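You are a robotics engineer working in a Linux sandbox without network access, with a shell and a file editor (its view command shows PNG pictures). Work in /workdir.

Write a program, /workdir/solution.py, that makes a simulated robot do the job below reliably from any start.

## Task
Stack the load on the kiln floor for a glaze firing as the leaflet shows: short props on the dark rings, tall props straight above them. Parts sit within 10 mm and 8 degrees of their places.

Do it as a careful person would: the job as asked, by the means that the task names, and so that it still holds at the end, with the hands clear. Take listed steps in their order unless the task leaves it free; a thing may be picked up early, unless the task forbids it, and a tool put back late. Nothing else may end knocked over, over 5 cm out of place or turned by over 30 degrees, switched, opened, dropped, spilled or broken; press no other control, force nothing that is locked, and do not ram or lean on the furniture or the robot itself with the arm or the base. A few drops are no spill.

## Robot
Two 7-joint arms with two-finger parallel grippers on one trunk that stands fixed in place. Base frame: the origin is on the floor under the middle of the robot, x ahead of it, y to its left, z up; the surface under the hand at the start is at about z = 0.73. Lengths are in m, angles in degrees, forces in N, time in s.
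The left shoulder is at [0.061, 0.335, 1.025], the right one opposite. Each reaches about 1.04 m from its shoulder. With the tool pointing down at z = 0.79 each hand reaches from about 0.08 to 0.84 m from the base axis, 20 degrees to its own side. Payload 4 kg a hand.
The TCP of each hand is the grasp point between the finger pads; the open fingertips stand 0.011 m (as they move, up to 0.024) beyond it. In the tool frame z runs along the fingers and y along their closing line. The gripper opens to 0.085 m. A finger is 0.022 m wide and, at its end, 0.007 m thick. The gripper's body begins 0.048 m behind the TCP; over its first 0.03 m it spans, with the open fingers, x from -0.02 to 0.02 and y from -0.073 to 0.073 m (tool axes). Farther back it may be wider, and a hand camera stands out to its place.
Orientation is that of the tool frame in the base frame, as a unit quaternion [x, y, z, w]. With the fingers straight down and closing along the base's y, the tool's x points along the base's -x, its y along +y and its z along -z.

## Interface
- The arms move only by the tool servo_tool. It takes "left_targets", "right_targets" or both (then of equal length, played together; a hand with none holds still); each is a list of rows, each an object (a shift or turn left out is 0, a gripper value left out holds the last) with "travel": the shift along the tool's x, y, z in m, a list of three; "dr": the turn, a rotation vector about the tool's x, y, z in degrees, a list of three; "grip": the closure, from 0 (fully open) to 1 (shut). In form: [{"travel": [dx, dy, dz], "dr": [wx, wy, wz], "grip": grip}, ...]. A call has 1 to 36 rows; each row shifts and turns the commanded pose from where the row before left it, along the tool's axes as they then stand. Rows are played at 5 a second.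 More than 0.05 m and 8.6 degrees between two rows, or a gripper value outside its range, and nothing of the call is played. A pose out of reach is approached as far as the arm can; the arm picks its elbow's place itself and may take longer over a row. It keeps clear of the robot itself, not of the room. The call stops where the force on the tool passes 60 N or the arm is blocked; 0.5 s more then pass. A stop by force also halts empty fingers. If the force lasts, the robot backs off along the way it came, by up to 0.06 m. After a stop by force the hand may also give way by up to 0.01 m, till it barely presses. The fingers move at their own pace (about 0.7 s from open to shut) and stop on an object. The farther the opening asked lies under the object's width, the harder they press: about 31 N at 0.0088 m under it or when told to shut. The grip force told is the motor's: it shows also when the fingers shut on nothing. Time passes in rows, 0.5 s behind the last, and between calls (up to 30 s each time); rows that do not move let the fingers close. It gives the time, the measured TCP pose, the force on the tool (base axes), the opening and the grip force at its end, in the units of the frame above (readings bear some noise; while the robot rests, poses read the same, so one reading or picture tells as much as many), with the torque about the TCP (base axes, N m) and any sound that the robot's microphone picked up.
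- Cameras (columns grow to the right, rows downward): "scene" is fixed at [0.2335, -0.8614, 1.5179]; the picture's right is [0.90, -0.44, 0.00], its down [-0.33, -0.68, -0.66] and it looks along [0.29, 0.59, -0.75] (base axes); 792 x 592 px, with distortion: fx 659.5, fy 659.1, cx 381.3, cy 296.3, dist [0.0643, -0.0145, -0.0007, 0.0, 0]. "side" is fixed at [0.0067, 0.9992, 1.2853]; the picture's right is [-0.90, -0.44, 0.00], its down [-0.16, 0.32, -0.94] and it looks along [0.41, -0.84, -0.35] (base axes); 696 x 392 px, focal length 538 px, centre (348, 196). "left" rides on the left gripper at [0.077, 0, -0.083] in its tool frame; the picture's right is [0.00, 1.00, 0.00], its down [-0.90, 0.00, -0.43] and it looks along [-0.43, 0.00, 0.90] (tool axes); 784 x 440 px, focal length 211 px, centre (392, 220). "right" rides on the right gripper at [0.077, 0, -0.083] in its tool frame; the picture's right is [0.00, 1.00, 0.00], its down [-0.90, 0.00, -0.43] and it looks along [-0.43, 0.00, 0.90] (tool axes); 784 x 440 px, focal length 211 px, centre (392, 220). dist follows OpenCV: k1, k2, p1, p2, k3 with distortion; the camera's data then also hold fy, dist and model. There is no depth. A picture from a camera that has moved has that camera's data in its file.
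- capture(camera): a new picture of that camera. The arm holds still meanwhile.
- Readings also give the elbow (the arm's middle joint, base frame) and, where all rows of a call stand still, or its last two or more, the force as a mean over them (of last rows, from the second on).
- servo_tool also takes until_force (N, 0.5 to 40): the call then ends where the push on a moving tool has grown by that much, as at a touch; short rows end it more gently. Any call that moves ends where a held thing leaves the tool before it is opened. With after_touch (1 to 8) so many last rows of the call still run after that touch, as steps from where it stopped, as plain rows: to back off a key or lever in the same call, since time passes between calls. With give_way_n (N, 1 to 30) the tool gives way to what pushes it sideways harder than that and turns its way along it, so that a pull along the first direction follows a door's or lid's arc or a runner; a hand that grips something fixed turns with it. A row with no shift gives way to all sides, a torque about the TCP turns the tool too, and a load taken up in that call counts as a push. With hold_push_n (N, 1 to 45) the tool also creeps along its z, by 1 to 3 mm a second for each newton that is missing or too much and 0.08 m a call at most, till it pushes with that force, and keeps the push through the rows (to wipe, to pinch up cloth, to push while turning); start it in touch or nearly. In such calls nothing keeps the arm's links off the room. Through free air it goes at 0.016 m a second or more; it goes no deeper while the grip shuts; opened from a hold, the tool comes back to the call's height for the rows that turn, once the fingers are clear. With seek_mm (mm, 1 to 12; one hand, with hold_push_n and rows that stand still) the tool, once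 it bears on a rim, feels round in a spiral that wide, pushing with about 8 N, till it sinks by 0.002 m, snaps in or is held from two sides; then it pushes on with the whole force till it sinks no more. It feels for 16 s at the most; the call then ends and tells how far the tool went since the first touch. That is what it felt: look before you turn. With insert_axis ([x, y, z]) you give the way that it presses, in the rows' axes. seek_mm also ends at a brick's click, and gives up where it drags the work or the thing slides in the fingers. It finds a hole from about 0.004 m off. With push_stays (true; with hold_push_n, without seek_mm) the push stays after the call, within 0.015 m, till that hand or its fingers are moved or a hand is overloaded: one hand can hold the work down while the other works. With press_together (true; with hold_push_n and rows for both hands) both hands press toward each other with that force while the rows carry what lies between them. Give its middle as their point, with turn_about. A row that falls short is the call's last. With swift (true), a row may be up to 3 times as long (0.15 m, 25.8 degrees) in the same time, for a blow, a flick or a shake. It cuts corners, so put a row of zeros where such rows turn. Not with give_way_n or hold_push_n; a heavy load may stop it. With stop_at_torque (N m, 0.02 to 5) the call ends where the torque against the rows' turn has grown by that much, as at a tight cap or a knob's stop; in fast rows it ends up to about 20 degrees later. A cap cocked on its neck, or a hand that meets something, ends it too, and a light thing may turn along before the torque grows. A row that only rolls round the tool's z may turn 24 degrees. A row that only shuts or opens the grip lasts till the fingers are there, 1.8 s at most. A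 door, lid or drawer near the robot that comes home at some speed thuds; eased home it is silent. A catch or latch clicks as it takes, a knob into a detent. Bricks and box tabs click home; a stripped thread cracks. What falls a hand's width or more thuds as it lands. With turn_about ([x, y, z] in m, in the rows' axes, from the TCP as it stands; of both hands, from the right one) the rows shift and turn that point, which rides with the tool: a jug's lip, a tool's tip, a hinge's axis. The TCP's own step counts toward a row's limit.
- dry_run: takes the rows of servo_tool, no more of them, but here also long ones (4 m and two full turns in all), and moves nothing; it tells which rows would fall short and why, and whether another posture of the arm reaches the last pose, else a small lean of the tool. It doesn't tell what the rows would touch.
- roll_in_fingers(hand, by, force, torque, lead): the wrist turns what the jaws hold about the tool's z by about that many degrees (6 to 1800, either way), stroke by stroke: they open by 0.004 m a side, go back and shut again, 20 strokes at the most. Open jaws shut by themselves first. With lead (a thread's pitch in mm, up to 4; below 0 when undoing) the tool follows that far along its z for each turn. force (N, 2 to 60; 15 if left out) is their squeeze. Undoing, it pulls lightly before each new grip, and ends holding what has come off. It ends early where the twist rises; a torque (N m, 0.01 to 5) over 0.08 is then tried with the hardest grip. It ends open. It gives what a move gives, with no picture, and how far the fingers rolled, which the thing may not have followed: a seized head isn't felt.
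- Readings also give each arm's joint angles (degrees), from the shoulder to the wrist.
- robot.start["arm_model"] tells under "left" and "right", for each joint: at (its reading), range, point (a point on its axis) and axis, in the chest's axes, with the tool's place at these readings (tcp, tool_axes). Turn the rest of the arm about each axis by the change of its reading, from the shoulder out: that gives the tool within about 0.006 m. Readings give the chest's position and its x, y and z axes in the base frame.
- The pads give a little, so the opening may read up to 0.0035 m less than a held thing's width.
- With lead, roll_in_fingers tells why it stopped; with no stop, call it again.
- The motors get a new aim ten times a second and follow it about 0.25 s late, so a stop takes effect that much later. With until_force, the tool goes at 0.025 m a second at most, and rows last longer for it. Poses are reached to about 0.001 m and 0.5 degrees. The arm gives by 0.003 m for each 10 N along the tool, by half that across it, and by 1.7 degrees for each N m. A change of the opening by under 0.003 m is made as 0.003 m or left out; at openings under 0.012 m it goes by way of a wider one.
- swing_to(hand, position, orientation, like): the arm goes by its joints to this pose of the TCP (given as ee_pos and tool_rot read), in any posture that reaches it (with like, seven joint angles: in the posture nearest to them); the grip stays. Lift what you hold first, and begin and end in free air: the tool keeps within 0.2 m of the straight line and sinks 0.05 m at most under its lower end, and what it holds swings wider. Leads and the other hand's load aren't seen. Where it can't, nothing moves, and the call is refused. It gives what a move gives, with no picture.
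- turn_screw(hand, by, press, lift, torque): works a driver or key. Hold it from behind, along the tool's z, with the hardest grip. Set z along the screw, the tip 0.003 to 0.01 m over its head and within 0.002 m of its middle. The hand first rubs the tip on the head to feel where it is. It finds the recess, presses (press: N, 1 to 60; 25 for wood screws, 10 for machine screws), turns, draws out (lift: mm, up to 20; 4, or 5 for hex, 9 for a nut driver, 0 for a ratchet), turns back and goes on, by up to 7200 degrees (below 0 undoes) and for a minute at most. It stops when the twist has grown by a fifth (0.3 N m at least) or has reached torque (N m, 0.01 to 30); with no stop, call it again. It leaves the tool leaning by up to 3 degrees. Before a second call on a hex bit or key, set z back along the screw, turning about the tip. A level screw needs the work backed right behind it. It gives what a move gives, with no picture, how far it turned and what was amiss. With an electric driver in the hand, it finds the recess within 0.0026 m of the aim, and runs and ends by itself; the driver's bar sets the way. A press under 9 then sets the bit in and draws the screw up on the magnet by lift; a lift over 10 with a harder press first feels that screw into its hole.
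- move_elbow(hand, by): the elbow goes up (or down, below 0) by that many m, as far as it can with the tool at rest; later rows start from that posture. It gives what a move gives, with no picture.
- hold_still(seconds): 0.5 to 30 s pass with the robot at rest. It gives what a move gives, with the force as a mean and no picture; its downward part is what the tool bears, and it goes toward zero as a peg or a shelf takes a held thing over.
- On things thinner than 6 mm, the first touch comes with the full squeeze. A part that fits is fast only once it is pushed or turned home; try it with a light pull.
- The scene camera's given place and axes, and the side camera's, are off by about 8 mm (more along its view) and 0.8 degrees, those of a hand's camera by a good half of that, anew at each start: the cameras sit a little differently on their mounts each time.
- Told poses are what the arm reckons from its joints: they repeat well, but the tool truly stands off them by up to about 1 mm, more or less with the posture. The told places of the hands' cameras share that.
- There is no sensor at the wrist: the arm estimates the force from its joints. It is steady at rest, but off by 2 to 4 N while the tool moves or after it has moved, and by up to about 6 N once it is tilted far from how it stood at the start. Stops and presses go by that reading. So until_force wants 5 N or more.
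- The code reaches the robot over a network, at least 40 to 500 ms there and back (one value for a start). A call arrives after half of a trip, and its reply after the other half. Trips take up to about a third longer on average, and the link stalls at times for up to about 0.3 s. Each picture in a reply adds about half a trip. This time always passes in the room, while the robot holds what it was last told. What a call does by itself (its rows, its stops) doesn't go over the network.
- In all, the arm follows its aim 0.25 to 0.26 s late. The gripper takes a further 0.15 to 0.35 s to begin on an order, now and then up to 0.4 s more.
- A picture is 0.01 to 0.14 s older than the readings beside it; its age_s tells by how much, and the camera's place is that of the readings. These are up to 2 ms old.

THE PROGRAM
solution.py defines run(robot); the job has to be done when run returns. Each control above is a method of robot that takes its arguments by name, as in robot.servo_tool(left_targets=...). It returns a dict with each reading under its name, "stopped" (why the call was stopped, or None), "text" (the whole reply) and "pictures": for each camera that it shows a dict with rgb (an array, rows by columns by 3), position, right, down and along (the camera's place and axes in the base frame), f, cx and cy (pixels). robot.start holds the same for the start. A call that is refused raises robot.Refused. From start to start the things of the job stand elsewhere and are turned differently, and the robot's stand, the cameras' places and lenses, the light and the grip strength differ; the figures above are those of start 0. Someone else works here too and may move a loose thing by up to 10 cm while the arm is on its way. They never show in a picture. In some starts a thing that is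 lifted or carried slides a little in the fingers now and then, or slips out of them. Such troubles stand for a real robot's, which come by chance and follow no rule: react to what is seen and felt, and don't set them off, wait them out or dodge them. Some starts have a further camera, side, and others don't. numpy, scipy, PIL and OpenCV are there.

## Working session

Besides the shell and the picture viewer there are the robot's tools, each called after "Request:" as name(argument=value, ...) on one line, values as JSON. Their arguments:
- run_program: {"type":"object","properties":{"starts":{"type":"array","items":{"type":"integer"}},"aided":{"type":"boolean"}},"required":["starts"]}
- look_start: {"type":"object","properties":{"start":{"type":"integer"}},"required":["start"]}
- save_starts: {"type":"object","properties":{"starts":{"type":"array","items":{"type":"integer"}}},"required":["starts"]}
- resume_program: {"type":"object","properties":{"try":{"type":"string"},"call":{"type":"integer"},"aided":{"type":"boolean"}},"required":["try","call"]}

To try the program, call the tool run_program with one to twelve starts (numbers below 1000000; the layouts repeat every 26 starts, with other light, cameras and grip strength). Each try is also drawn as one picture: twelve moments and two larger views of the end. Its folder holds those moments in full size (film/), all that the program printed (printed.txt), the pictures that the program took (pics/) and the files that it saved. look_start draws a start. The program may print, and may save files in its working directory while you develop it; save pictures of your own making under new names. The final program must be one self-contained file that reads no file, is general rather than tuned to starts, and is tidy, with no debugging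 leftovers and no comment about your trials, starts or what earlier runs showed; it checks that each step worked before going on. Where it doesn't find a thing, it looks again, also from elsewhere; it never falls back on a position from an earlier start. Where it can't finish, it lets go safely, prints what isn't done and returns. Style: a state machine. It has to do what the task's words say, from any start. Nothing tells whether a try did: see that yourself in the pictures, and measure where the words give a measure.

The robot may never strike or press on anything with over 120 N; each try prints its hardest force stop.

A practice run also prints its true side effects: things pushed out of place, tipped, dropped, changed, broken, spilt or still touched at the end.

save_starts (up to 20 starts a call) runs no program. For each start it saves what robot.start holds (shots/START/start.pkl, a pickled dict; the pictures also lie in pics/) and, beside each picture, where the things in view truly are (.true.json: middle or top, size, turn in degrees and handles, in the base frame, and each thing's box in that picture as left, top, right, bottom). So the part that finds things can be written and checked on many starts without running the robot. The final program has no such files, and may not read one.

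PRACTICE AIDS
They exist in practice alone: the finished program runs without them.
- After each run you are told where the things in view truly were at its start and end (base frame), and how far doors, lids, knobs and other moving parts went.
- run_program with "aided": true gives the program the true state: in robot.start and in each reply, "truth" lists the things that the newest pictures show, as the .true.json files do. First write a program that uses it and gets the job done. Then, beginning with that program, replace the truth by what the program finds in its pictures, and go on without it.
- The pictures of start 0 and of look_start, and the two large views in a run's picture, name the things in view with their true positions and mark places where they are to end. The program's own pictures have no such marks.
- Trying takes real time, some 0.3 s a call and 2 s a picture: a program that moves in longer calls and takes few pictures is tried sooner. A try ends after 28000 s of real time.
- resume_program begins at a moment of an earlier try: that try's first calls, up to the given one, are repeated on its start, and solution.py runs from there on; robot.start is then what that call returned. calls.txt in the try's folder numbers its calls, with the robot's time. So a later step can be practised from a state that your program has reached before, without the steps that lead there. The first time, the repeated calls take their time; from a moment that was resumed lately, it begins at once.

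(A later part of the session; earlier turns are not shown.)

Request:
run_program(starts=[130,131,132,133,134,135,136,137,138,139])

```text
start 130: the program ran to its end; ended at 695 s after 399 calls; force stops 0; side effects: none; picture: runs/034_start130/film.png
truly, at the start (base frame, m): kiln floor middle [0.563, -0.1, 0.761], turned -90.0 degrees; short kiln prop middle [0.595, 0.281, 0.76], turned 114.0 degrees; short kiln prop middle [0.5, 0.277, 0.76], turned 127.0 degrees; short kiln prop middle [0.599, 0.043, 0.76], turned 8.0 degrees; vented kiln batt middle [0.605, 0.155, 0.751], turned -90.0 degrees; tall kiln prop middle [0.443, -0.616, 0.761], turned -114.0 degrees; tall kiln prop middle [0.409, -0.357, 0.77], turned 71.0 degrees; tall kiln prop middle [0.684, -0.519, 0.761], turned 37.0 degrees; vented kiln batt middle [0.605, -0.355, 0.751], turned -90.0 degrees; salt dish middle [0.416, 0.295, 0.752], turned -89.0 degrees; small tumbler middle [0.394, -0.479, 0.764], turned 40.0 degrees; salt dish middle [0.486, 0.193, 0.752], turned 13.0 degrees; small tumbler middle [0.48, -0.38, 0.764], turned -90.0 degrees; cone pack middle [0.39, 0.091, 0.756], turned -156.0 degrees; egg cup middle [0.469, -0.286, 0.76], turned -46.0 degrees; little jar middle [0.48, 0.09, 0.76], turned -90.0 degrees
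truly, at the end (base frame, m): kiln floor middle [0.563, -0.1, 0.761], turned -90.0 degrees; short kiln prop middle [0.619, -0.1, 0.805], turned 10.0 degrees; short kiln prop middle [0.524, -0.166, 0.805], turned -171.0 degrees; short kiln prop middle [0.523, -0.034, 0.805], turned -82.0 degrees; vented kiln batt middle [0.572, -0.099, 0.901], turned -90.0 degrees; tall kiln prop middle [0.617, -0.1, 0.866], turned -55.0 degrees; tall kiln prop middle [0.526, -0.033, 0.866], turned -4.0 degrees; tall kiln prop middle [0.523, -0.166, 0.866], turned -70.0 degrees; vented kiln batt middle [0.569, -0.1, 0.83], turned -90.0 degrees; salt dish middle [0.601, -0.157, 0.797], turned 5.0 degrees; small tumbler middle [0.599, -0.158, 0.86], turned 119.0 degrees; salt dish middle [0.6, -0.042, 0.797], turned 119.0 degrees; small tumbler middle [0.599, -0.041, 0.86], turned -45.0 degrees; cone pack middle [0.53, -0.099, 0.801], turned -90.0 degrees; egg cup middle [0.53, -0.1, 0.856], turned -67.0 degrees; little jar middle [0.598, -0.042, 0.927], turned 150.0 degrees
The load is stacked.

start 131: the program ran to its end; ended at 789 s after 422 calls; force stops 0; side effects: none; picture: runs/034_start131/film.png
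truly, at the start (base frame, m): kiln floor middle [0.414, 0.074, 0.761], turned 6.0 degrees; short kiln prop middle [0.405, 0.486, 0.76], turned -112.0 degrees; short kiln prop middle [0.362, 0.375, 0.76], turned -98.0 degrees; short kiln prop middle [0.273, 0.32, 0.76], turned 10.0 degrees; vented kiln batt middle [0.455, 0.355, 0.751], turned -90.0 degrees; tall kiln prop middle [0.268, -0.188, 0.77], turned 166.0 degrees; tall kiln prop middle [0.245, -0.382, 0.761], turned -138.0 degrees; tall kiln prop middle [0.25, -0.14, 0.77], turned -90.0 degrees; vented kiln batt middle [0.455, -0.155, 0.751], turned -90.0 degrees; salt dish middle [0.33, 0.483, 0.752], turned 127.0 degrees; small tumbler middle [0.377, -0.344, 0.755], turned -136.0 degrees; salt dish middle [0.209, 0.46, 0.752], turned -177.0 degrees; small tumbler middle [0.333, -0.227, 0.764], turned 68.0 degrees; cone pack middle [0.215, 0.341, 0.756], turned 120.0 degrees; egg cup middle [0.35, -0.121, 0.76], turned 158.0 degrees; little jar middle [0.33, 0.29, 0.76], turned -90.0 degrees
truly, at the end (base frame, m): kiln floor middle [0.414, 0.074, 0.761], turned 6.0 degrees; short kiln prop middle [0.409, 0.129, 0.805], turned -137.0 degrees; short kiln prop middle [0.484, 0.042, 0.805], turned 133.0 degrees; short kiln prop middle [0.352, 0.028, 0.805], turned -90.0 degrees; vented kiln batt middle [0.412, 0.083, 0.901], turned -174.0 degrees; tall kiln prop middle [0.482, 0.042, 0.866], turned -23.0 degrees; tall kiln prop middle [0.408, 0.129, 0.866], turned 170.0 degrees; tall kiln prop middle [0.353, 0.027, 0.866], turned 172.0 degrees; vented kiln batt middle [0.413, 0.082, 0.83], turned -174.0 degrees; salt dish middle [0.353, 0.104, 0.797], turned 135.0 degrees; small tumbler middle [0.468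, 0.115, 0.86], turned 21.0 degrees; salt dish middle [0.467, 0.116, 0.797], turned 172.0 degrees; small tumbler middle [0.353, 0.103, 0.86], turned 4.0 degrees; cone pack middle [0.416, 0.04, 0.801], turned 6.0 degrees; egg cup middle [0.416, 0.04, 0.856], turned -159.0 degrees; little jar middle [0.351, 0.103, 0.927], turned -174.0 degrees
The load is stacked.

start 132: the program ran to its end; ended at 887 s after 431 calls; force stops 0; side effects: none; picture: runs/034_start132/film.png
truly, at the start (base frame, m): kiln floor middle [0.563, -0.05, 0.761], turned -90.0 degrees; short kiln prop middle [0.396, 0.343, 0.76], turned 15.0 degrees; short kiln prop middle [0.566, 0.324, 0.76], turned -154.0 degrees; short kiln prop middle [0.4, 0.19, 0.76], turned -90.0 degrees; vented kiln batt middle [0.605, 0.205, 0.751], turned -90.0 degrees; tall kiln prop middle [0.388, -0.281, 0.77], turned 106.0 degrees; tall kiln prop middle [0.4, -0.437, 0.77], turned 52.0 degrees; tall kiln prop middle [0.499, -0.47, 0.761], turned -25.0 degrees; vented kiln batt middle [0.605, -0.305, 0.751], turned -90.0 degrees; salt dish middle [0.476, 0.359, 0.749], turned -128.0 degrees; small tumbler middle [0.578, -0.434, 0.764], turned -9.0 degrees; salt dish middle [0.471, 0.253, 0.752], turned -59.0 degrees; small tumbler middle [0.48, -0.33, 0.764], turned -90.0 degrees; cone pack middle [0.383, 0.094, 0.756], turned 0.0 degrees; egg cup middle [0.48, -0.255, 0.76], turned -90.0 degrees; little jar middle [0.48, 0.14, 0.76], turned -90.0 degrees
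truly, at the end (base frame, m): kiln floor middle [0.563, -0.05, 0.761], turned -90.0 degrees; short kiln prop middle [0.617, -0.05, 0.805], turned -151.0 degrees; short kiln prop middle [0.522, -0.116, 0.805], turned 116.0 degrees; short kiln prop middle [0.524, 0.015, 0.805], turned 1.0 degrees; vented kiln batt middle [0.571, -0.051, 0.83], turned -90.0 degrees; tall kiln prop middle [0.523, 0.016, 0.866], turned 13.0 degrees; tall kiln prop middle [0.524, -0.116, 0.866], turned -8.0 degrees; tall kiln prop middle [0.614, -0.05, 0.866], turned 124.0 degrees; vented kiln batt middle [0.57, -0.05, 0.901], turned -90.0 degrees; salt dish middle [0.598, -0.11, 0.797], turned 56.0 degrees; small tumbler middle [0.599, -0.107, 0.86], turned 2.0 degrees; salt dish middle [0.599, 0.008, 0.797], turned 175.0 degrees; small tumbler middle [0.599, 0.008, 0.86], turned -45.0 degrees; cone pack middle [0.529, -0.05, 0.801], turned -90.0 degrees; egg cup middle [0.528, -0.05, 0.856], turned -60.0 degrees; little jar middle [0.598, 0.008, 0.927], turned 150.0 degrees
Halted in LIFT: stopped in row 3 (left hand): the held thing left the tool; the commanded pose is now the measured one
The load is stacked.

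start 133: the program ran to its end; ended at 959 s after 453 calls; force stops 0; side effects: none; picture: runs/034_start133/film.png
truly, at the start (base frame, m): kiln floor middle [0.413, -0.05, 0.761], turned -90.0 degrees; short kiln prop middle [0.222, 0.233, 0.76], turned 0.0 degrees; short kiln prop middle [0.391, 0.391, 0.743], turned -2.0 degrees; short kiln prop middle [0.254, 0.172, 0.76], turned 73.0 degrees; vented kiln batt middle [0.455, 0.205, 0.751], turned -90.0 degrees; tall kiln prop middle [0.267, -0.298, 0.77], turned 98.0 degrees; tall kiln prop middle [0.24, -0.488, 0.743], turned 180.0 degrees; tall kiln prop middle [0.238, -0.347, 0.77], turned -24.0 degrees; vented kiln batt middle [0.455, -0.305, 0.751], turned -90.0 degrees; salt dish middle [0.309, 0.33, 0.752], turned -117.0 degrees; small tumbler middle [0.333, -0.352, 0.764], turned -9.0 degrees; salt dish middle [0.33, 0.225, 0.752], turned -90.0 degrees; small tumbler middle [0.429, -0.497, 0.749], turned -5.0 degrees; cone pack middle [0.25, 0.12, 0.756], turned -90.0 degrees; egg cup middle [0.319, -0.293, 0.76], turned -170.0 degrees; little jar middle [0.331, 0.158, 0.76], turned 0.0 degrees
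truly, at the end (base frame, m): kiln floor middle [0.413, -0.05, 0.761], turned -90.0 degrees; short kiln prop middle [0.372, -0.116, 0.805], turned -90.0 degrees; short kiln prop middle [0.467, -0.05, 0.805], turned 81.0 degrees; short kiln prop middle [0.372, 0.016, 0.805], turned -3.0 degrees; vented kiln batt middle [0.42, -0.05, 0.901], turned -90.0 degrees; tall kiln prop middle [0.373, 0.016, 0.866], turned -98.0 degrees; tall kiln prop middle [0.374, -0.116, 0.866], turned -40.0 degrees; vented kiln batt middle [0.42, -0.05, 0.83], turned -91.0 degrees; salt dish middle [0.447, -0.109, 0.797], turned 93.0 degrees; small tumbler middle [0.45, 0.008, 0.86], turned -71.0 degrees; salt dish middle [0.449, 0.008, 0.797], turned -45.0 degrees; small tumbler middle [0.447, -0.107, 0.86], turned -170.0 degrees; cone pack middle [0.379, -0.05, 0.801], turned -90.0 degrees; egg cup middle [0.378, -0.051, 0.856], turned -21.0 degrees; little jar middle [0.448, 0.008, 0.927], turned -15.0 degrees; little jar lid middle [0.448, 0.008, 0.955], turned 121.0 degrees
The load is stacked.

start 134: the program ran to its end; ended at 1109 s after 474 calls; force stops 0; side effects: none; picture: runs/034_start134/film.png
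truly, at the start (base frame, m): kiln floor middle [0.413, -0.05, 0.761], turned -90.0 degrees; short kiln prop middle [0.229, 0.315, 0.76], turned -104.0 degrees; short kiln prop middle [0.24, 0.265, 0.76], turned 42.0 degrees; short kiln prop middle [0.25, 0.19, 0.76], turned -90.0 degrees; vented kiln batt middle [0.455, 0.205, 0.751], turned -90.0 degrees; tall kiln prop middle [0.353, -0.318, 0.77], turned -115.0 degrees; tall kiln prop middle [0.258, -0.448, 0.77], turned 62.0 degrees; tall kiln prop middle [0.264, -0.348, 0.77], turned -123.0 degrees; vented kiln batt middle [0.455, -0.305, 0.751], turned -90.0 degrees; salt dish middle [0.389, 0.359, 0.749], turned -15.0 degrees; small tumbler middle [0.363, -0.502, 0.749], turned 4.0 degrees; salt dish middle [0.329, 0.242, 0.752], turned 72.0 degrees; small tumbler middle [0.405, -0.494, 0.749], turned 173.0 degrees; cone pack middle [0.238, 0.112, 0.756], turned -47.0 degrees; egg cup middle [0.24, -0.287, 0.76], turned -151.0 degrees; little jar middle [0.33, 0.14, 0.76], turned -90.0 degrees
truly, at the end (base frame, m): kiln floor middle [0.413, -0.05, 0.761], turned -90.0 degrees; short kiln prop middle [0.468, -0.049, 0.805], turned 91.0 degrees; short kiln prop middle [0.373, -0.115, 0.805], turned -137.0 degrees; short kiln prop middle [0.374, 0.017, 0.805], turned 105.0 degrees; vented kiln batt middle [0.421, -0.05, 0.83], turned -90.0 degrees; tall kiln prop middle [0.373, 0.017, 0.866], turned -161.0 degrees; tall kiln prop middle [0.469, -0.051, 0.866], turned -134.0 degrees; tall kiln prop middle [0.373, -0.114, 0.866], turned -139.0 degrees; vented kiln batt middle [0.42, -0.05, 0.901], turned -90.0 degrees; salt dish middle [0.45, -0.108, 0.797], turned -60.0 degrees; small tumbler middle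 [0.449, 0.008, 0.86], turned -29.0 degrees; salt dish middle [0.449, 0.009, 0.797], turned 59.0 degrees; small tumbler middle [0.447, -0.109, 0.86], turned 147.0 degrees; cone pack middle [0.379, -0.05, 0.801], turned -90.0 degrees; egg cup middle [0.378, -0.05, 0.856], turned 29.0 degrees; little jar middle [0.449, 0.009, 0.927], turned 105.0 degrees
The load is stacked.

start 135: the program ran to its end; ended at 729 s after 404 calls; force stops 0; side effects: none; picture: runs/034_start135/film.png
truly, at the start (base frame, m): kiln floor middle [0.513, -0.1, 0.761], turned -90.0 degrees; short kiln prop middle [0.323, 0.217, 0.76], turned 17.0 degrees; short kiln prop middle [0.51, 0.276, 0.76], turned 115.0 degrees; short kiln prop middle [0.418, 0.123, 0.76], turned 107.0 degrees; vented kiln batt middle [0.555, 0.155, 0.751], turned -90.0 degrees; tall kiln prop middle [0.412, -0.55, 0.761], turned 123.0 degrees; tall kiln prop middle [0.432, -0.297, 0.77], turned -146.0 degrees; tall kiln prop middle [0.34, -0.452, 0.77], turned -49.0 degrees; vented kiln batt middle [0.555, -0.355, 0.751], turned -90.0 degrees; salt dish middle [0.446, 0.296, 0.752], turned -154.0 degrees; small tumbler middle [0.398, -0.483, 0.764], turned 5.0 degrees; salt dish middle [0.389, 0.183, 0.752], turned 52.0 degrees; small tumbler middle [0.415, -0.357, 0.764], turned -120.0 degrees; cone pack middle [0.332, 0.124, 0.756], turned -174.0 degrees; egg cup middle [0.525, -0.492, 0.76], turned -134.0 degrees; little jar middle [0.43, 0.052, 0.76], turned 102.0 degrees
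truly, at the end (base frame, m): kiln floor middle [0.513, -0.1, 0.761], turned -90.0 degrees; short kiln prop middle [0.474, -0.166, 0.805], turned -120.0 degrees; short kiln prop middle [0.566, -0.099, 0.805], turned -19.0 degrees; short kiln prop middle [0.473, -0.034, 0.805], turned 169.0 degrees; vented kiln batt middle [0.521, -0.099, 0.901], turned 90.0 degrees; tall kiln prop middle [0.568, -0.099, 0.866], turned -177.0 degrees; tall kiln prop middle [0.473, -0.034, 0.866], turned -35.0 degrees; tall kiln prop middle [0.474, -0.166, 0.866], turned 87.0 degrees; vented kiln batt middle [0.521, -0.1, 0.83], turned -90.0 degrees; salt dish middle [0.55, -0.157, 0.797], turned -94.0 degrees; small tumbler middle [0.549, -0.158, 0.86], turned 114.0 degrees; salt dish middle [0.548, -0.041, 0.797], turned 93.0 degrees; small tumbler middle [0.549, -0.042, 0.86], turned 20.0 degrees; cone pack middle [0.479, -0.1, 0.801], turned -90.0 degrees; egg cup middle [0.479, -0.1, 0.856], turned -58.0 degrees; little jar middle [0.548, -0.042, 0.927], turned 41.0 degrees
The load is stacked.

start 136: the program ran to its end; ended at 847 s after 416 calls; force stops 0; side effects: none; picture: runs/034_start136/film.png
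truly, at the start (base frame, m): kiln floor middle [0.58, -0.13, 0.761], turned 96.0 degrees; short kiln prop middle [0.367, 0.279, 0.76], turned 92.0 degrees; short kiln prop middle [0.377, 0.204, 0.76], turned 10.0 degrees; short kiln prop middle [0.511, 0.018, 0.76], turned 161.0 degrees; vented kiln batt middle [0.605, 0.155, 0.751], turned -90.0 degrees; tall kiln prop middle [0.596, -0.549, 0.761], turned 70.0 degrees; tall kiln prop middle [0.531, -0.548, 0.743], turned 180.0 degrees; tall kiln prop middle [0.479, -0.447, 0.77], turned -57.0 degrees; vented kiln batt middle [0.605, -0.355, 0.751], turned -90.0 degrees; salt dish middle [0.449, 0.243, 0.752], turned 27.0 degrees; small tumbler middle [0.524, -0.624, 0.755], turned -13.0 degrees; salt dish middle [0.48, 0.175, 0.752], turned -90.0 degrees; small tumbler middle [0.403, -0.416, 0.764], turned 62.0 degrees; cone pack middle [0.392, 0.089, 0.756], turned 147.0 degrees; egg cup middle [0.469, -0.298, 0.76], turned -75.0 degrees; little jar middle [0.48, 0.09, 0.76], turned -90.0 degrees
truly, at the end (base frame, m): kiln floor middle [0.58, -0.13, 0.761], turned 96.0 degrees; short kiln prop middle [0.525, -0.135, 0.805], turned -111.0 degrees; short kiln prop middle [0.612, -0.061, 0.805], turned -149.0 degrees; short kiln prop middle [0.624, -0.192, 0.805], turned 108.0 degrees; vented kiln batt middle [0.572, -0.13, 0.901], turned -84.0 degrees; tall kiln prop middle [0.614, -0.061, 0.866], turned -119.0 degrees; tall kiln prop middle [0.525, -0.135, 0.866], turned -5.0 degrees; tall kiln prop middle [0.626, -0.192, 0.866], turned 68.0 degrees; vented kiln batt middle [0.572, -0.131, 0.83], turned -84.0 degrees; salt dish middle [0.538, -0.076, 0.797], turned -73.0 degrees; small tumbler middle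 [0.537, -0.077, 0.86], turned -173.0 degrees; salt dish middle [0.55, -0.191, 0.797], turned 141.0 degrees; small tumbler middle [0.549, -0.191, 0.86], turned -158.0 degrees; cone pack middle [0.613, -0.126, 0.801], turned 96.0 degrees; egg cup middle [0.614, -0.127, 0.856], turned -99.0 degrees; little jar middle [0.55, -0.191, 0.927], turned -39.0 degrees
The load is stacked.

start 137: the program ran to its end; ended at 906 s after 440 calls; force stops 0; side effects: none; picture: runs/034_start137/film.png
truly, at the start (base frame, m): kiln floor middle [0.463, 0.0, 0.761], turned -90.0 degrees; short kiln prop middle [0.327, 0.369, 0.76], turned -90.0 degrees; short kiln prop middle [0.349, 0.302, 0.76], turned 103.0 degrees; short kiln prop middle [0.433, 0.143, 0.76], turned 99.0 degrees; vented kiln batt middle [0.505, 0.255, 0.751], turned -90.0 degrees; tall kiln prop middle [0.435, -0.466, 0.761], turned 128.0 degrees; tall kiln prop middle [0.293, -0.386, 0.77], turned -115.0 degrees; tall kiln prop middle [0.303, -0.299, 0.77], turned -179.0 degrees; vented kiln batt middle [0.505, -0.255, 0.751], turned -90.0 degrees; salt dish middle [0.469, 0.408, 0.75], turned 9.0 degrees; small tumbler middle [0.434, -0.417, 0.759], turned 178.0 degrees; salt dish middle [0.39, 0.396, 0.752], turned 97.0 degrees; small tumbler middle [0.38, -0.28, 0.764], turned -90.0 degrees; cone pack middle [0.271, 0.173, 0.756], turned 82.0 degrees; egg cup middle [0.38, -0.205, 0.76], turned -90.0 degrees; little jar middle [0.344, 0.168, 0.76], turned -123.0 degrees
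truly, at the end (base frame, m): kiln floor middle [0.463, 0.0, 0.761], turned -90.0 degrees; short kiln prop middle [0.517, 0.0, 0.805], turned -30.0 degrees; short kiln prop middle [0.424, -0.066, 0.805], turned -2.0 degrees; short kiln prop middle [0.423, 0.066, 0.805], turned 11.0 degrees; vented kiln batt middle [0.469, 0.001, 0.901], turned -90.0 degrees; tall kiln prop middle [0.518, 0.0, 0.866], turned 37.0 degrees; tall kiln prop middle [0.423, -0.064, 0.866], turned 19.0 degrees; tall kiln prop middle [0.425, 0.066, 0.866], turned 107.0 degrees; vented kiln batt middle [0.471, 0.0, 0.83], turned -90.0 degrees; salt dish middle [0.499, -0.059, 0.797], turned -179.0 degrees; small tumbler middle [0.5, -0.056, 0.86], turned 15.0 degrees; salt dish middle [0.497, 0.059, 0.797], turned 81.0 degrees; small tumbler middle [0.5, 0.057, 0.86], turned -165.0 degrees; cone pack middle [0.429, 0.0, 0.801], turned -90.0 degrees; egg cup middle [0.429, 0.0, 0.856], turned -75.0 degrees; little jar middle [0.498, 0.059, 0.927], turned -38.0 degrees
Halted in CARRY: stopped in row 8 (left hand): the held thing left the tool; the commanded pose is now the measured one
The load is stacked.

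start 138: the program ran to its end; ended at 803 s after 442 calls; force stops 0; side effects: none; picture: runs/034_start138/film.png
truly, at the start (base frame, m): kiln floor middle [0.563, 0.1, 0.761], turned -90.0 degrees; short kiln prop middle [0.459, 0.483, 0.76], turned 39.0 degrees; short kiln prop middle [0.377, 0.414, 0.76], turned 43.0 degrees; short kiln prop middle [0.37, 0.338, 0.76], turned -23.0 degrees; vented kiln batt middle [0.605, 0.355, 0.751], turned -90.0 degrees; tall kiln prop middle [0.484, -0.195, 0.77], turned 177.0 degrees; tall kiln prop middle [0.497, -0.077, 0.77], turned -180.0 degrees; tall kiln prop middle [0.497, -0.129, 0.77], turned -139.0 degrees; vented kiln batt middle [0.605, -0.155, 0.751], turned -90.0 degrees; salt dish middle [0.581, 0.509, 0.749], turned 108.0 degrees; small tumbler middle [0.405, -0.36, 0.755], turned -123.0 degrees; salt dish middle [0.462, 0.394, 0.752], turned -128.0 degrees; small tumbler middle [0.496, -0.393, 0.755], turned 136.0 degrees; cone pack middle [0.447, 0.314, 0.756], turned 12.0 degrees; egg cup middle [0.516, -0.284, 0.76], turned 76.0 degrees; little jar middle [0.497, 0.251, 0.76], turned -92.0 degrees
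truly, at the end (base frame, m): kiln floor middle [0.563, 0.1, 0.761], turned -90.0 degrees; short kiln prop middle [0.617, 0.1, 0.805], turned 100.0 degrees; short kiln prop middle [0.524, 0.035, 0.805], turned -92.0 degrees; short kiln prop middle [0.524, 0.166, 0.805], turned -114.0 degrees; vented kiln batt middle [0.571, 0.1, 0.83], turned -90.0 degrees; tall kiln prop middle [0.617, 0.1, 0.866], turned 86.0 degrees; tall kiln prop middle [0.523, 0.166, 0.866], turned -90.0 degrees; tall kiln prop middle [0.522, 0.034, 0.866], turned -19.0 degrees; vented kiln batt middle [0.571, 0.101, 0.901], turned 90.0 degrees; salt dish middle [0.601, 0.041, 0.797], turned 60.0 degrees; small tumbler middle [0.599, 0.158, 0.86], turned -167.0 degrees; salt dish middle [0.599, 0.158, 0.797], turned 96.0 degrees; small tumbler middle [0.598, 0.042, 0.86], turned -119.0 degrees; cone pack middle [0.529, 0.1, 0.801], turned -90.0 degrees; egg cup middle [0.53, 0.1, 0.856], turned 45.0 degrees; little jar middle [0.598, 0.158, 0.927], turned 44.0 degrees
Halted in CARRY: stopped in row 4 (right hand): the held thing left the tool; the commanded pose is now the measured one
The load is stacked.

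start 139: the program ran to its end; ended at 925 s after 448 calls; force stops 0; side effects: none; picture: runs/034_start139/film.png
truly, at the start (base frame, m): kiln floor middle [0.515, -0.086, 0.761], turned 90.0 degrees; short kiln prop middle [0.308, 0.191, 0.76], turned 75.0 degrees; short kiln prop middle [0.307, 0.142, 0.76], turned 68.0 degrees; short kiln prop middle [0.35, 0.19, 0.76], turned -90.0 degrees; vented kiln batt middle [0.555, 0.205, 0.751], turned -90.0 degrees; tall kiln prop middle [0.449, -0.234, 0.77], turned 64.0 degrees; tall kiln prop middle [0.354, -0.502, 0.743], turned 178.0 degrees; tall kiln prop middle [0.362, -0.302, 0.77], turned 104.0 degrees; vented kiln batt middle [0.555, -0.305, 0.751], turned -90.0 degrees; salt dish middle [0.409, 0.312, 0.752], turned 159.0 degrees; small tumbler middle [0.436, -0.481, 0.755], turned -179.0 degrees; salt dish middle [0.444, 0.205, 0.752], turned -167.0 degrees; small tumbler middle [0.445, -0.298, 0.764], turned 95.0 degrees; cone pack middle [0.568, 0.069, 0.756], turned -105.0 degrees; egg cup middle [0.529, -0.443, 0.76], turned 54.0 degrees; little jar middle [0.437, 0.108, 0.76], turned -30.0 degrees
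truly, at the end (base frame, m): kiln floor middle [0.515, -0.086, 0.761], turned 90.0 degrees; short kiln prop middle [0.459, -0.085, 0.805], turned 16.0 degrees; short kiln prop middle [0.555, -0.15, 0.805], turned -127.0 degrees; short kiln prop middle [0.554, -0.019, 0.805], turned 0.0 degrees; vented kiln batt middle [0.507, -0.086, 0.901], turned -90.0 degrees; tall kiln prop middle [0.554, -0.151, 0.866], turned 64.0 degrees; tall kiln prop middle [0.459, -0.086, 0.866], turned -4.0 degrees; tall kiln prop middle [0.555, -0.019, 0.866], turned 12.0 degrees; vented kiln batt middle [0.507, -0.086, 0.83], turned -91.0 degrees; salt dish middle [0.48, -0.028, 0.797], turned 40.0 degrees; small tumbler middle [0.479, -0.028, 0.86], turned -103.0 degrees; salt dish middle [0.478, -0.143, 0.797], turned 12.0 degrees; small tumbler middle [0.479, -0.143, 0.86], turned 51.0 degrees; cone pack middle [0.549, -0.085, 0.801], turned 89.0 degrees; egg cup middle [0.55, -0.087, 0.856], turned 22.0 degrees; little jar middle [0.479, -0.144, 0.927], turned -60.0 degrees
Halted in GRASP: the cup isn't between the fingers
The load is stacked.
```

```bash
cd /workdir && cat dev/top.py && python3 dev/top.py 034 && md5sum solution.py && ls runs/034_start133 runs/034_start133/film
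```

```text
import sys,glob,json,os,cv2,numpy as np
ims=[]
for d in sorted(glob.glob('runs/%s_*'%sys.argv[1]),key=lambda s:int(s.split('start')[1])):
    fs=sorted(f for f in glob.glob(d+'/pics/*.png') if not os.path.basename(f).startswith('000_'))
    fs.sort(key=lambda f:int(os.path.basename(f).split('_')[0]))
    row=[]
    for f in fs[-3::2]:
        im=cv2.imread(f)[10:330,232:552].copy();cv2.putText(im,d.split('start')[1],(2,16),0,.6,(0,255,255),2);ims.append(im)
while len(ims)%4: ims.append(ims[0]*0)
cv2.imwrite('view/a.png',np.vstack([np.hstack(ims[i:i+4]) for i in range(0,len(ims),4)]))
61baa859c6f8222019f782bcf74191f6  solution.py
runs/034_start133:
calls.txt
film
film.png
pics
printed.txt
solution.py

runs/034_start133/film:
00_0s.png
01_28s.png
02_73s.png
03_96s.png
04_174s.png
05_224s.png
06_317s.png
07_405s.png
08_561s.png
09_691s.png
10_900s.png
11_959s.png
```

View /workdir/view/a.png

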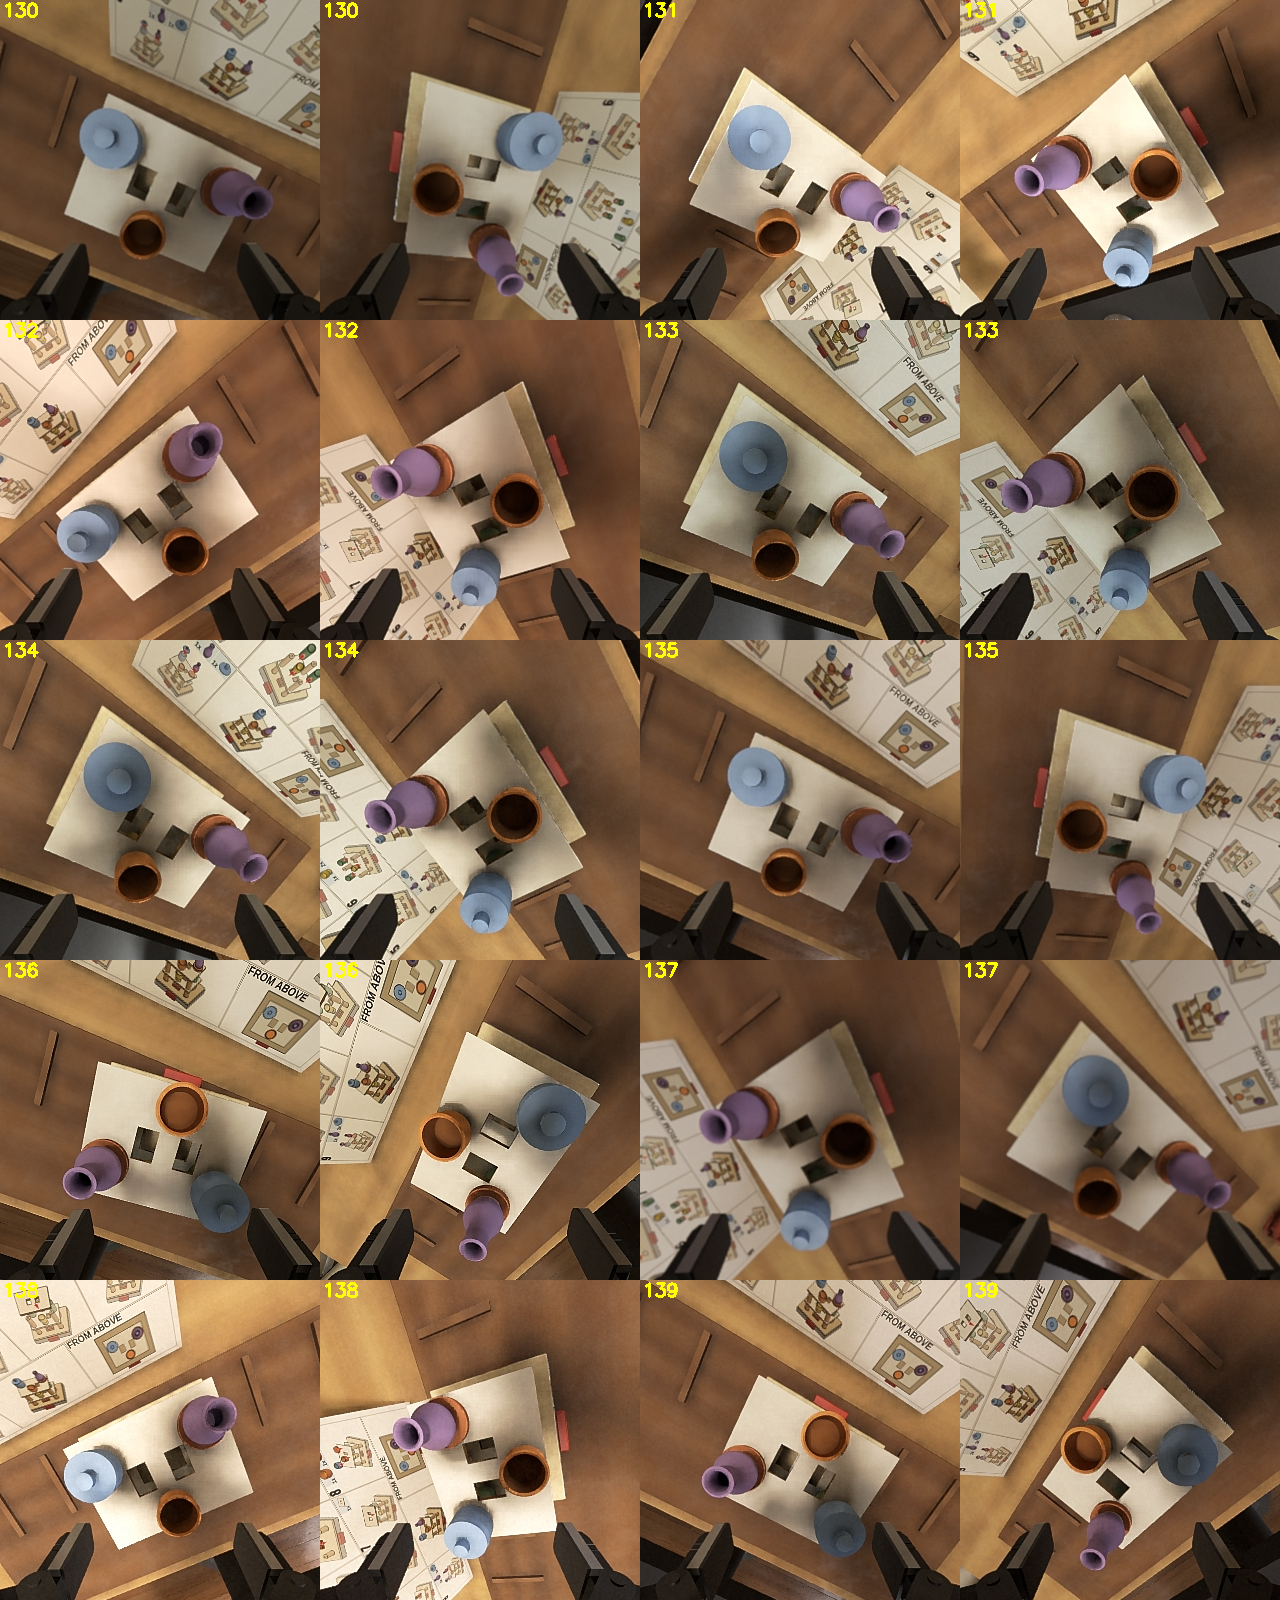

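View /workdir/runs/034_start133/film.png

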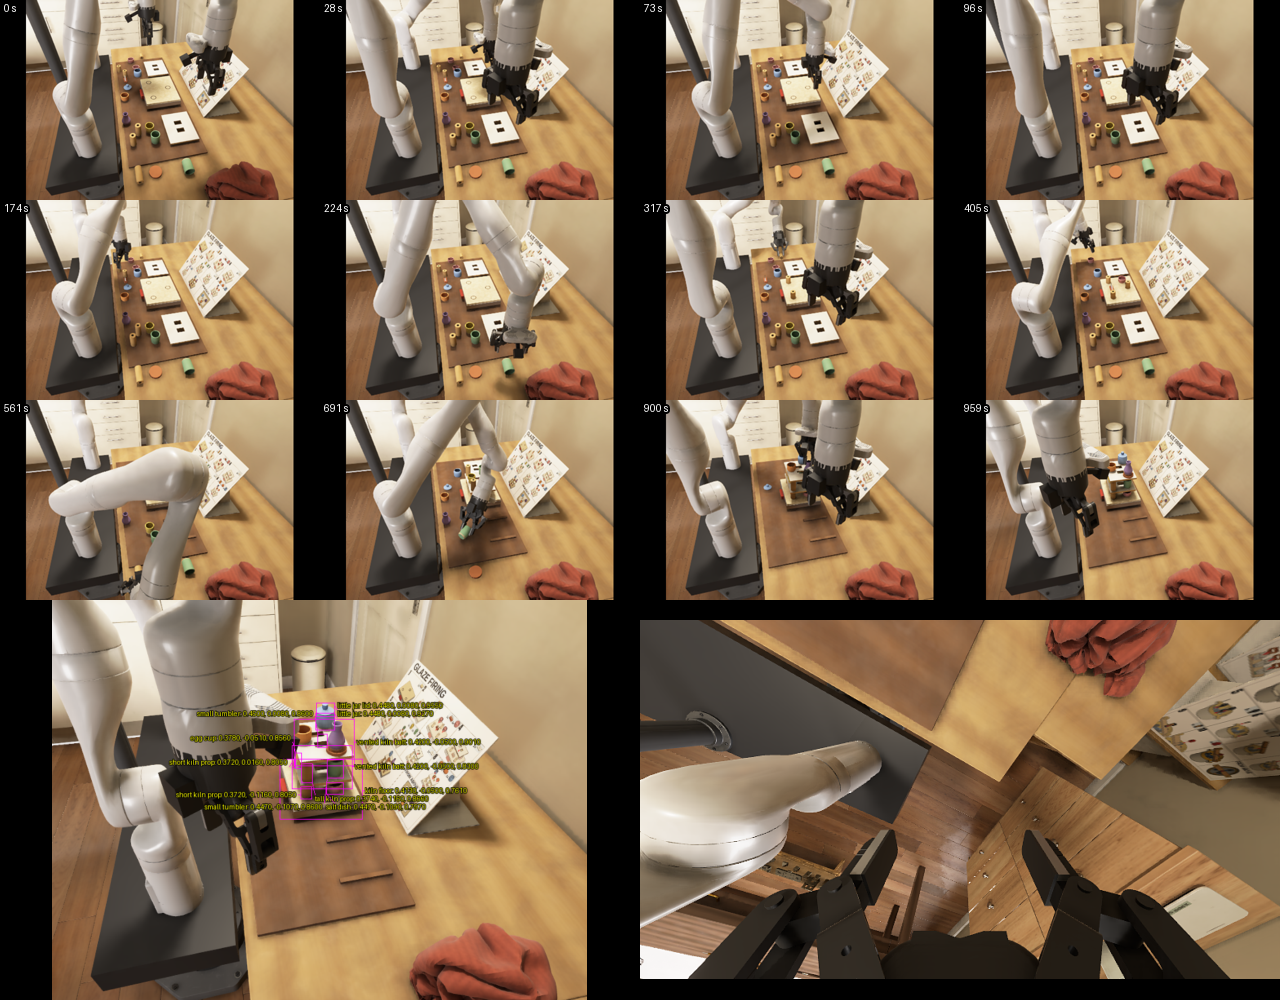

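View /workdir/runs/034_start139/film.png

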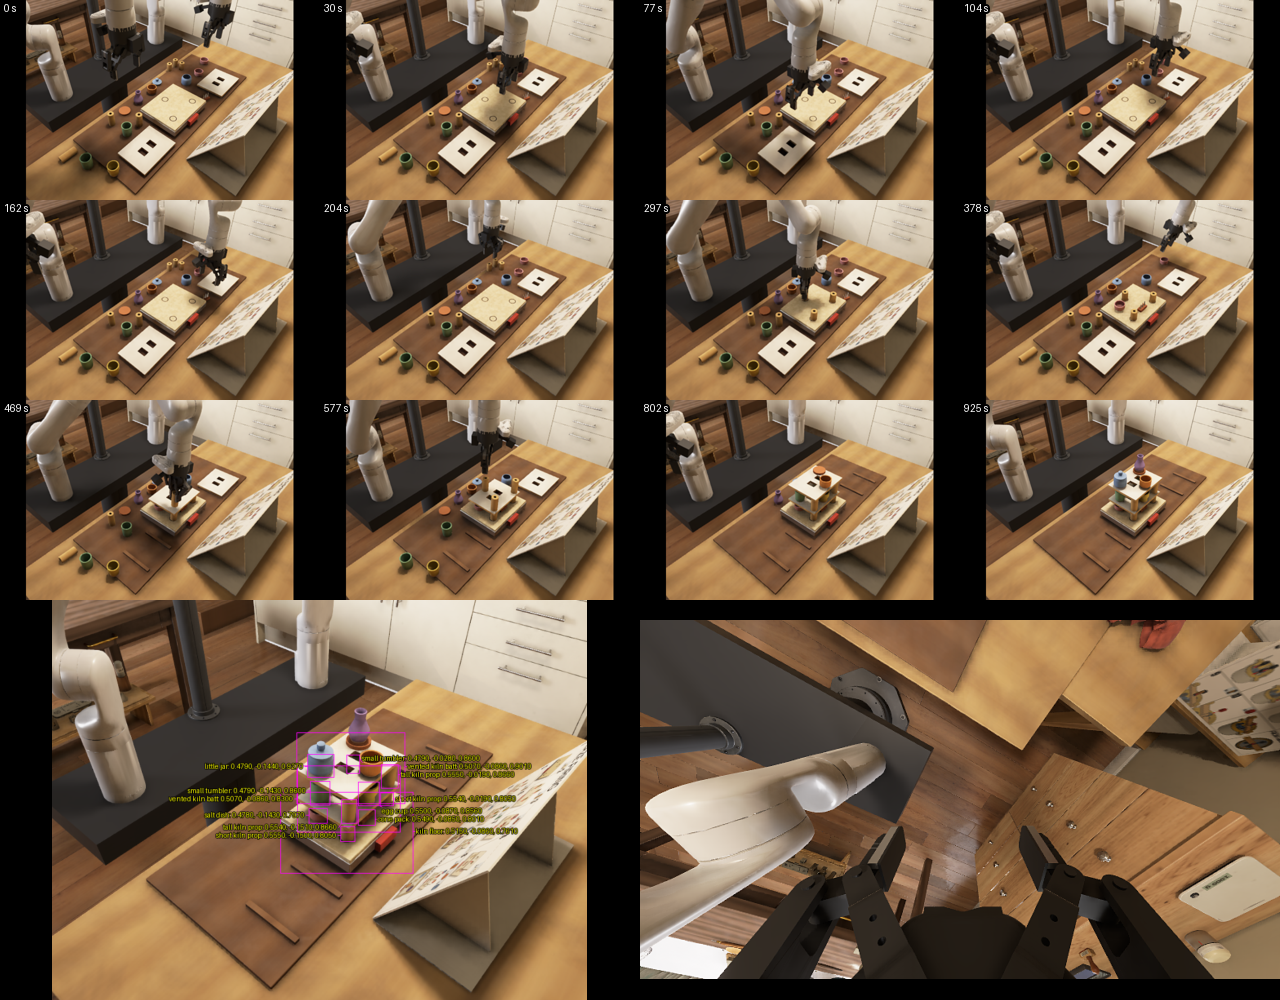

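View /workdir/runs/034_start136/film.png

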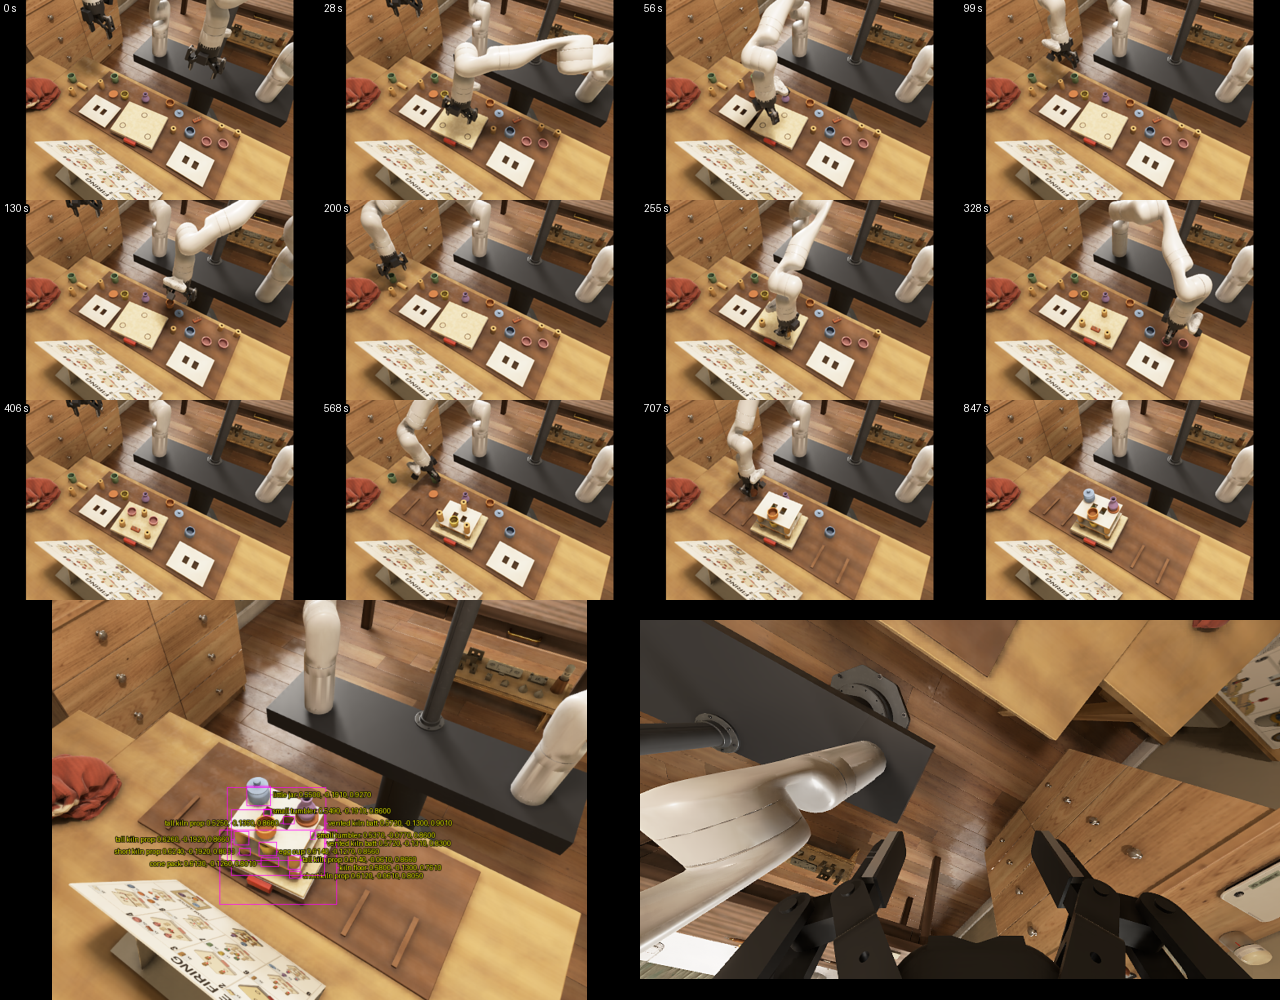

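```bash
cd /workdir && for s in 132 137 138 139; do echo "== $s"; cat runs/034_start$s/printed.txt; grep -n -iE "left the tool|thud" runs/034_start$s/calls.txt | cut -c1-220; done; head -5 runs/034_start139/calls.txt | cut -c1-200; ls runs/034_start133/pics | grep png | tail -45 | tr '\n' ' '; cat runs/034_start133/pics/$(ls runs/034_start133/pics | grep json | tail -1)
```

```text
== 132
Halted in LIFT: stopped in row 3 (left hand): the held thing left the tool; the commanded pose is now the measured one
The load is stacked.
== 137
Halted in CARRY: stopped in row 8 (left hand): the held thing left the tool; the commanded pose is now the measured one
The load is stacked.
== 138
Halted in CARRY: stopped in row 4 (right hand): the held thing left the tool; the commanded pose is now the measured one
The load is stacked.
== 139
Halted in GRASP: the cup isn't between the fingers
The load is stacked.
1 1.7 s servo_tool
2 7.0 s servo_tool
3 8.6 s servo_tool
4 13.9 s servo_tool
5 17.3 s swing_to
364_right.png 367_right.png 370_right.png 374_right.png 377_right.png 379_right.png 382_right.png 388_right.png 390_right.png 392_right.png 395_right.png 397_right.png 402_right.png 406_right.png 408_right.png 410_right.png 413_right.png 415_right.png 419_right.png 423_right.png 425_right.png 428_right.png 431_right.png 434_right.png 438_right.png 444_right.png 446_right.png 448_right.png 452_right.png 454_right.png 458_right.png 464_left.png 466_left.png 469_left.png 471_left.png 476_left.png 480_left.png 482_left.png 484_left.png 487_left.png 490_left.png 494_left.png 496_left.png 498_left.png 500_left.png {"position": [0.3481, -0.082, 1.1128], "right": [-0.7862, 0.5843, -0.2011], "down": [0.4846, 0.7849, 0.386], "along": [0.3834, 0.2061, -0.9003], "f": 211.3, "cx": 392.0, "cy": 220.0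, "age_s": 0.054}
```

```bash
cd /workdir && sed -n 1,110p src/60_job.py; grep -n "Slot(" -r src | head -30
```

```text
# ---------------------------------------------------------------------------------------------
# The job
# ---------------------------------------------------------------------------------------------

@dataclass(eq=False)
class Slot:
    """A part's place in the load: the leaflet's step, the spot on the kiln floor as seen from its
    handle, the height of its foot, and the part that it is to be centred on, if any."""
    step: int
    shape: Shape
    spot: tuple
    height: float
    on: Shape = None


LOAD = ([Slot(2, SHORT_PROP, spot, 45) for spot in PROP_SPOTS]
        + [Slot(3, CONE_PACK, FRONT_SPOT, 45), Slot(3, DISH, LEFT_SPOT, 45), Slot(3, DISH, RIGHT_SPOT, 45)]
        + [Slot(4, BATT, (0, 0), 87)]
        + [Slot(5, TALL_PROP, spot, 96) for spot in PROP_SPOTS]
        + [Slot(6, EGG_CUP, FRONT_SPOT, 96), Slot(6, TUMBLER, LEFT_SPOT, 96), Slot(6, TUMBLER, RIGHT_SPOT, 96)]
        + [Slot(7, BATT, (0, 0), 158)]
        + [Slot(8, CUP, FRONT_SPOT, 167), Slot(8, DISC, RIGHT_SPOT, 167), Slot(8, JAR, LEFT_SPOT, 167)]
        + [Slot(9, VASE, RIGHT_SPOT, 177, DISC), Slot(9, LID, LEFT_SPOT, 202, JAR)])

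TOUCH = 8.0
PLAIN_COST = 14.0
DETOUR_COST = 8.0


class State(Enum):
    MAKE_ROOM = auto()
    FIND_KILN = auto()
    SURVEY = auto()
    INSPECT = auto()
    CHOOSE = auto()
    APPROACH = auto()
    GRASP = auto()
    LIFT = auto()
    CARRY = auto()
    SET_DOWN = auto()
    CHECK = auto()
    SLIDE_FREE = auto()
    PUT_BACK = auto()
    RECOVER = auto()
    FINISH = auto()
    DONE = auto()


class Stuck(Exception):
    """The job can't go on."""


class Job:
    """The state machine. Each state is the method of its name, which returns the next state."""

    def __init__(self, robot):
        self.robot = robot
        self.arms = [Arm(robot, "left"), Arm(robot, "right")]
        self.arm = self.scene = self.planner = self.move = self.push = self.slot = None
        self.holding, self.taken_at = False, None
        self.views, self.confirmed = [], set()
        self.doubts, self.searched, self.lost = [], [], []
        self.tries, self.load_checked = Counter(), False

    def run(self):
        state = State.MAKE_ROOM
        while state is not State.DONE:
            try:
                state = getattr(self, state.name.lower())()
            except Stuck as why:
                print("Can't go on: %s" % why)
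                state = State.FINISH
            except (Halted, ValueError, self.robot.Refused) as why:
                print("Halted in %s: %s" % (state.name, why))
                state = State.RECOVER if state is not State.FINISH else State.DONE
        undone = [slot for slot in LOAD if not (self.scene and self.part_in(slot, 0.008))]
        print("Not done: " + ", ".join("step %d %s" % (slot.step, slot.shape.name) for slot in undone)
              if undone else "The load is stacked.")

    def count(self, what, most):
        """Counts a try at something and returns how many went before."""
        self.tries[what, self.slot] += 1
        if self.tries[what, self.slot] > most:
            raise Stuck("too many tries at " + what)
        return self.tries[what, self.slot] - 1

    # The load

    def goal(self, slot):
        goal = self.scene.floor.pose @ Pose(np.array([*slot.spot, slot.height]) * MM)
        for thing in self.scene.parts:
            if thing.shape is slot.on and length((thing.pose.p - goal.p) * FLAT) < 0.01:
                goal = goal.shifted((thing.pose.p - goal.p) * FLAT)
        return goal

    def part_in(self, slot, tolerance):
        """The part that sits in a slot, or None. A tolerance of 1 mm also stands for 0.8 degrees."""
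        goal, degrees = self.goal(slot), 0.8 * tolerance / MM
        for thing in self.scene.parts:
            turned = wrap(heading(thing.pose.R[:, 0]) - heading(goal.R[:, 0]), slot.shape.period) if slot.shape.period else 0
            if thing.shape is slot.shape and length(thing.pose.p - goal.p) < tolerance and max(thing.tilt, abs(turned)) < degrees:
                return thing
        return None

    def seated(self, slot):
        """The part in a slot, unless it is still worth setting right."""
        fussy = slot is self.slot and self.tries["moves", slot] < 3
        return self.part_in(slot, 0.004 if fussy else 0.007)
src/60_job.py:18:LOAD = ([Slot(2, SHORT_PROP, spot, 45) for spot in PROP_SPOTS]
src/60_job.py:19:        + [Slot(3, CONE_PACK, FRONT_SPOT, 45), Slot(3, DISH, LEFT_SPOT, 45), Slot(3, DISH, RIGHT_SPOT, 45)]
src/60_job.py:20:        + [Slot(4, BATT, (0, 0), 87)]
src/60_job.py:21:        + [Slot(5, TALL_PROP, spot, 96) for spot in PROP_SPOTS]
src/60_job.py:22:        + [Slot(6, EGG_CUP, FRONT_SPOT, 96), Slot(6, TUMBLER, LEFT_SPOT, 96), Slot(6, TUMBLER, RIGHT_SPOT, 96)]
src/60_job.py:23:        + [Slot(7, BATT, (0, 0), 158)]
src/60_job.py:24:        + [Slot(8, CUP, FRONT_SPOT, 167), Slot(8, DISC, RIGHT_SPOT, 167), Slot(8, JAR, LEFT_SPOT, 167)]
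src/60_job.py:25:        + [Slot(9, VASE, RIGHT_SPOT, 177, DISC), Slot(9, LID, LEFT_SPOT, 202, JAR)])
```

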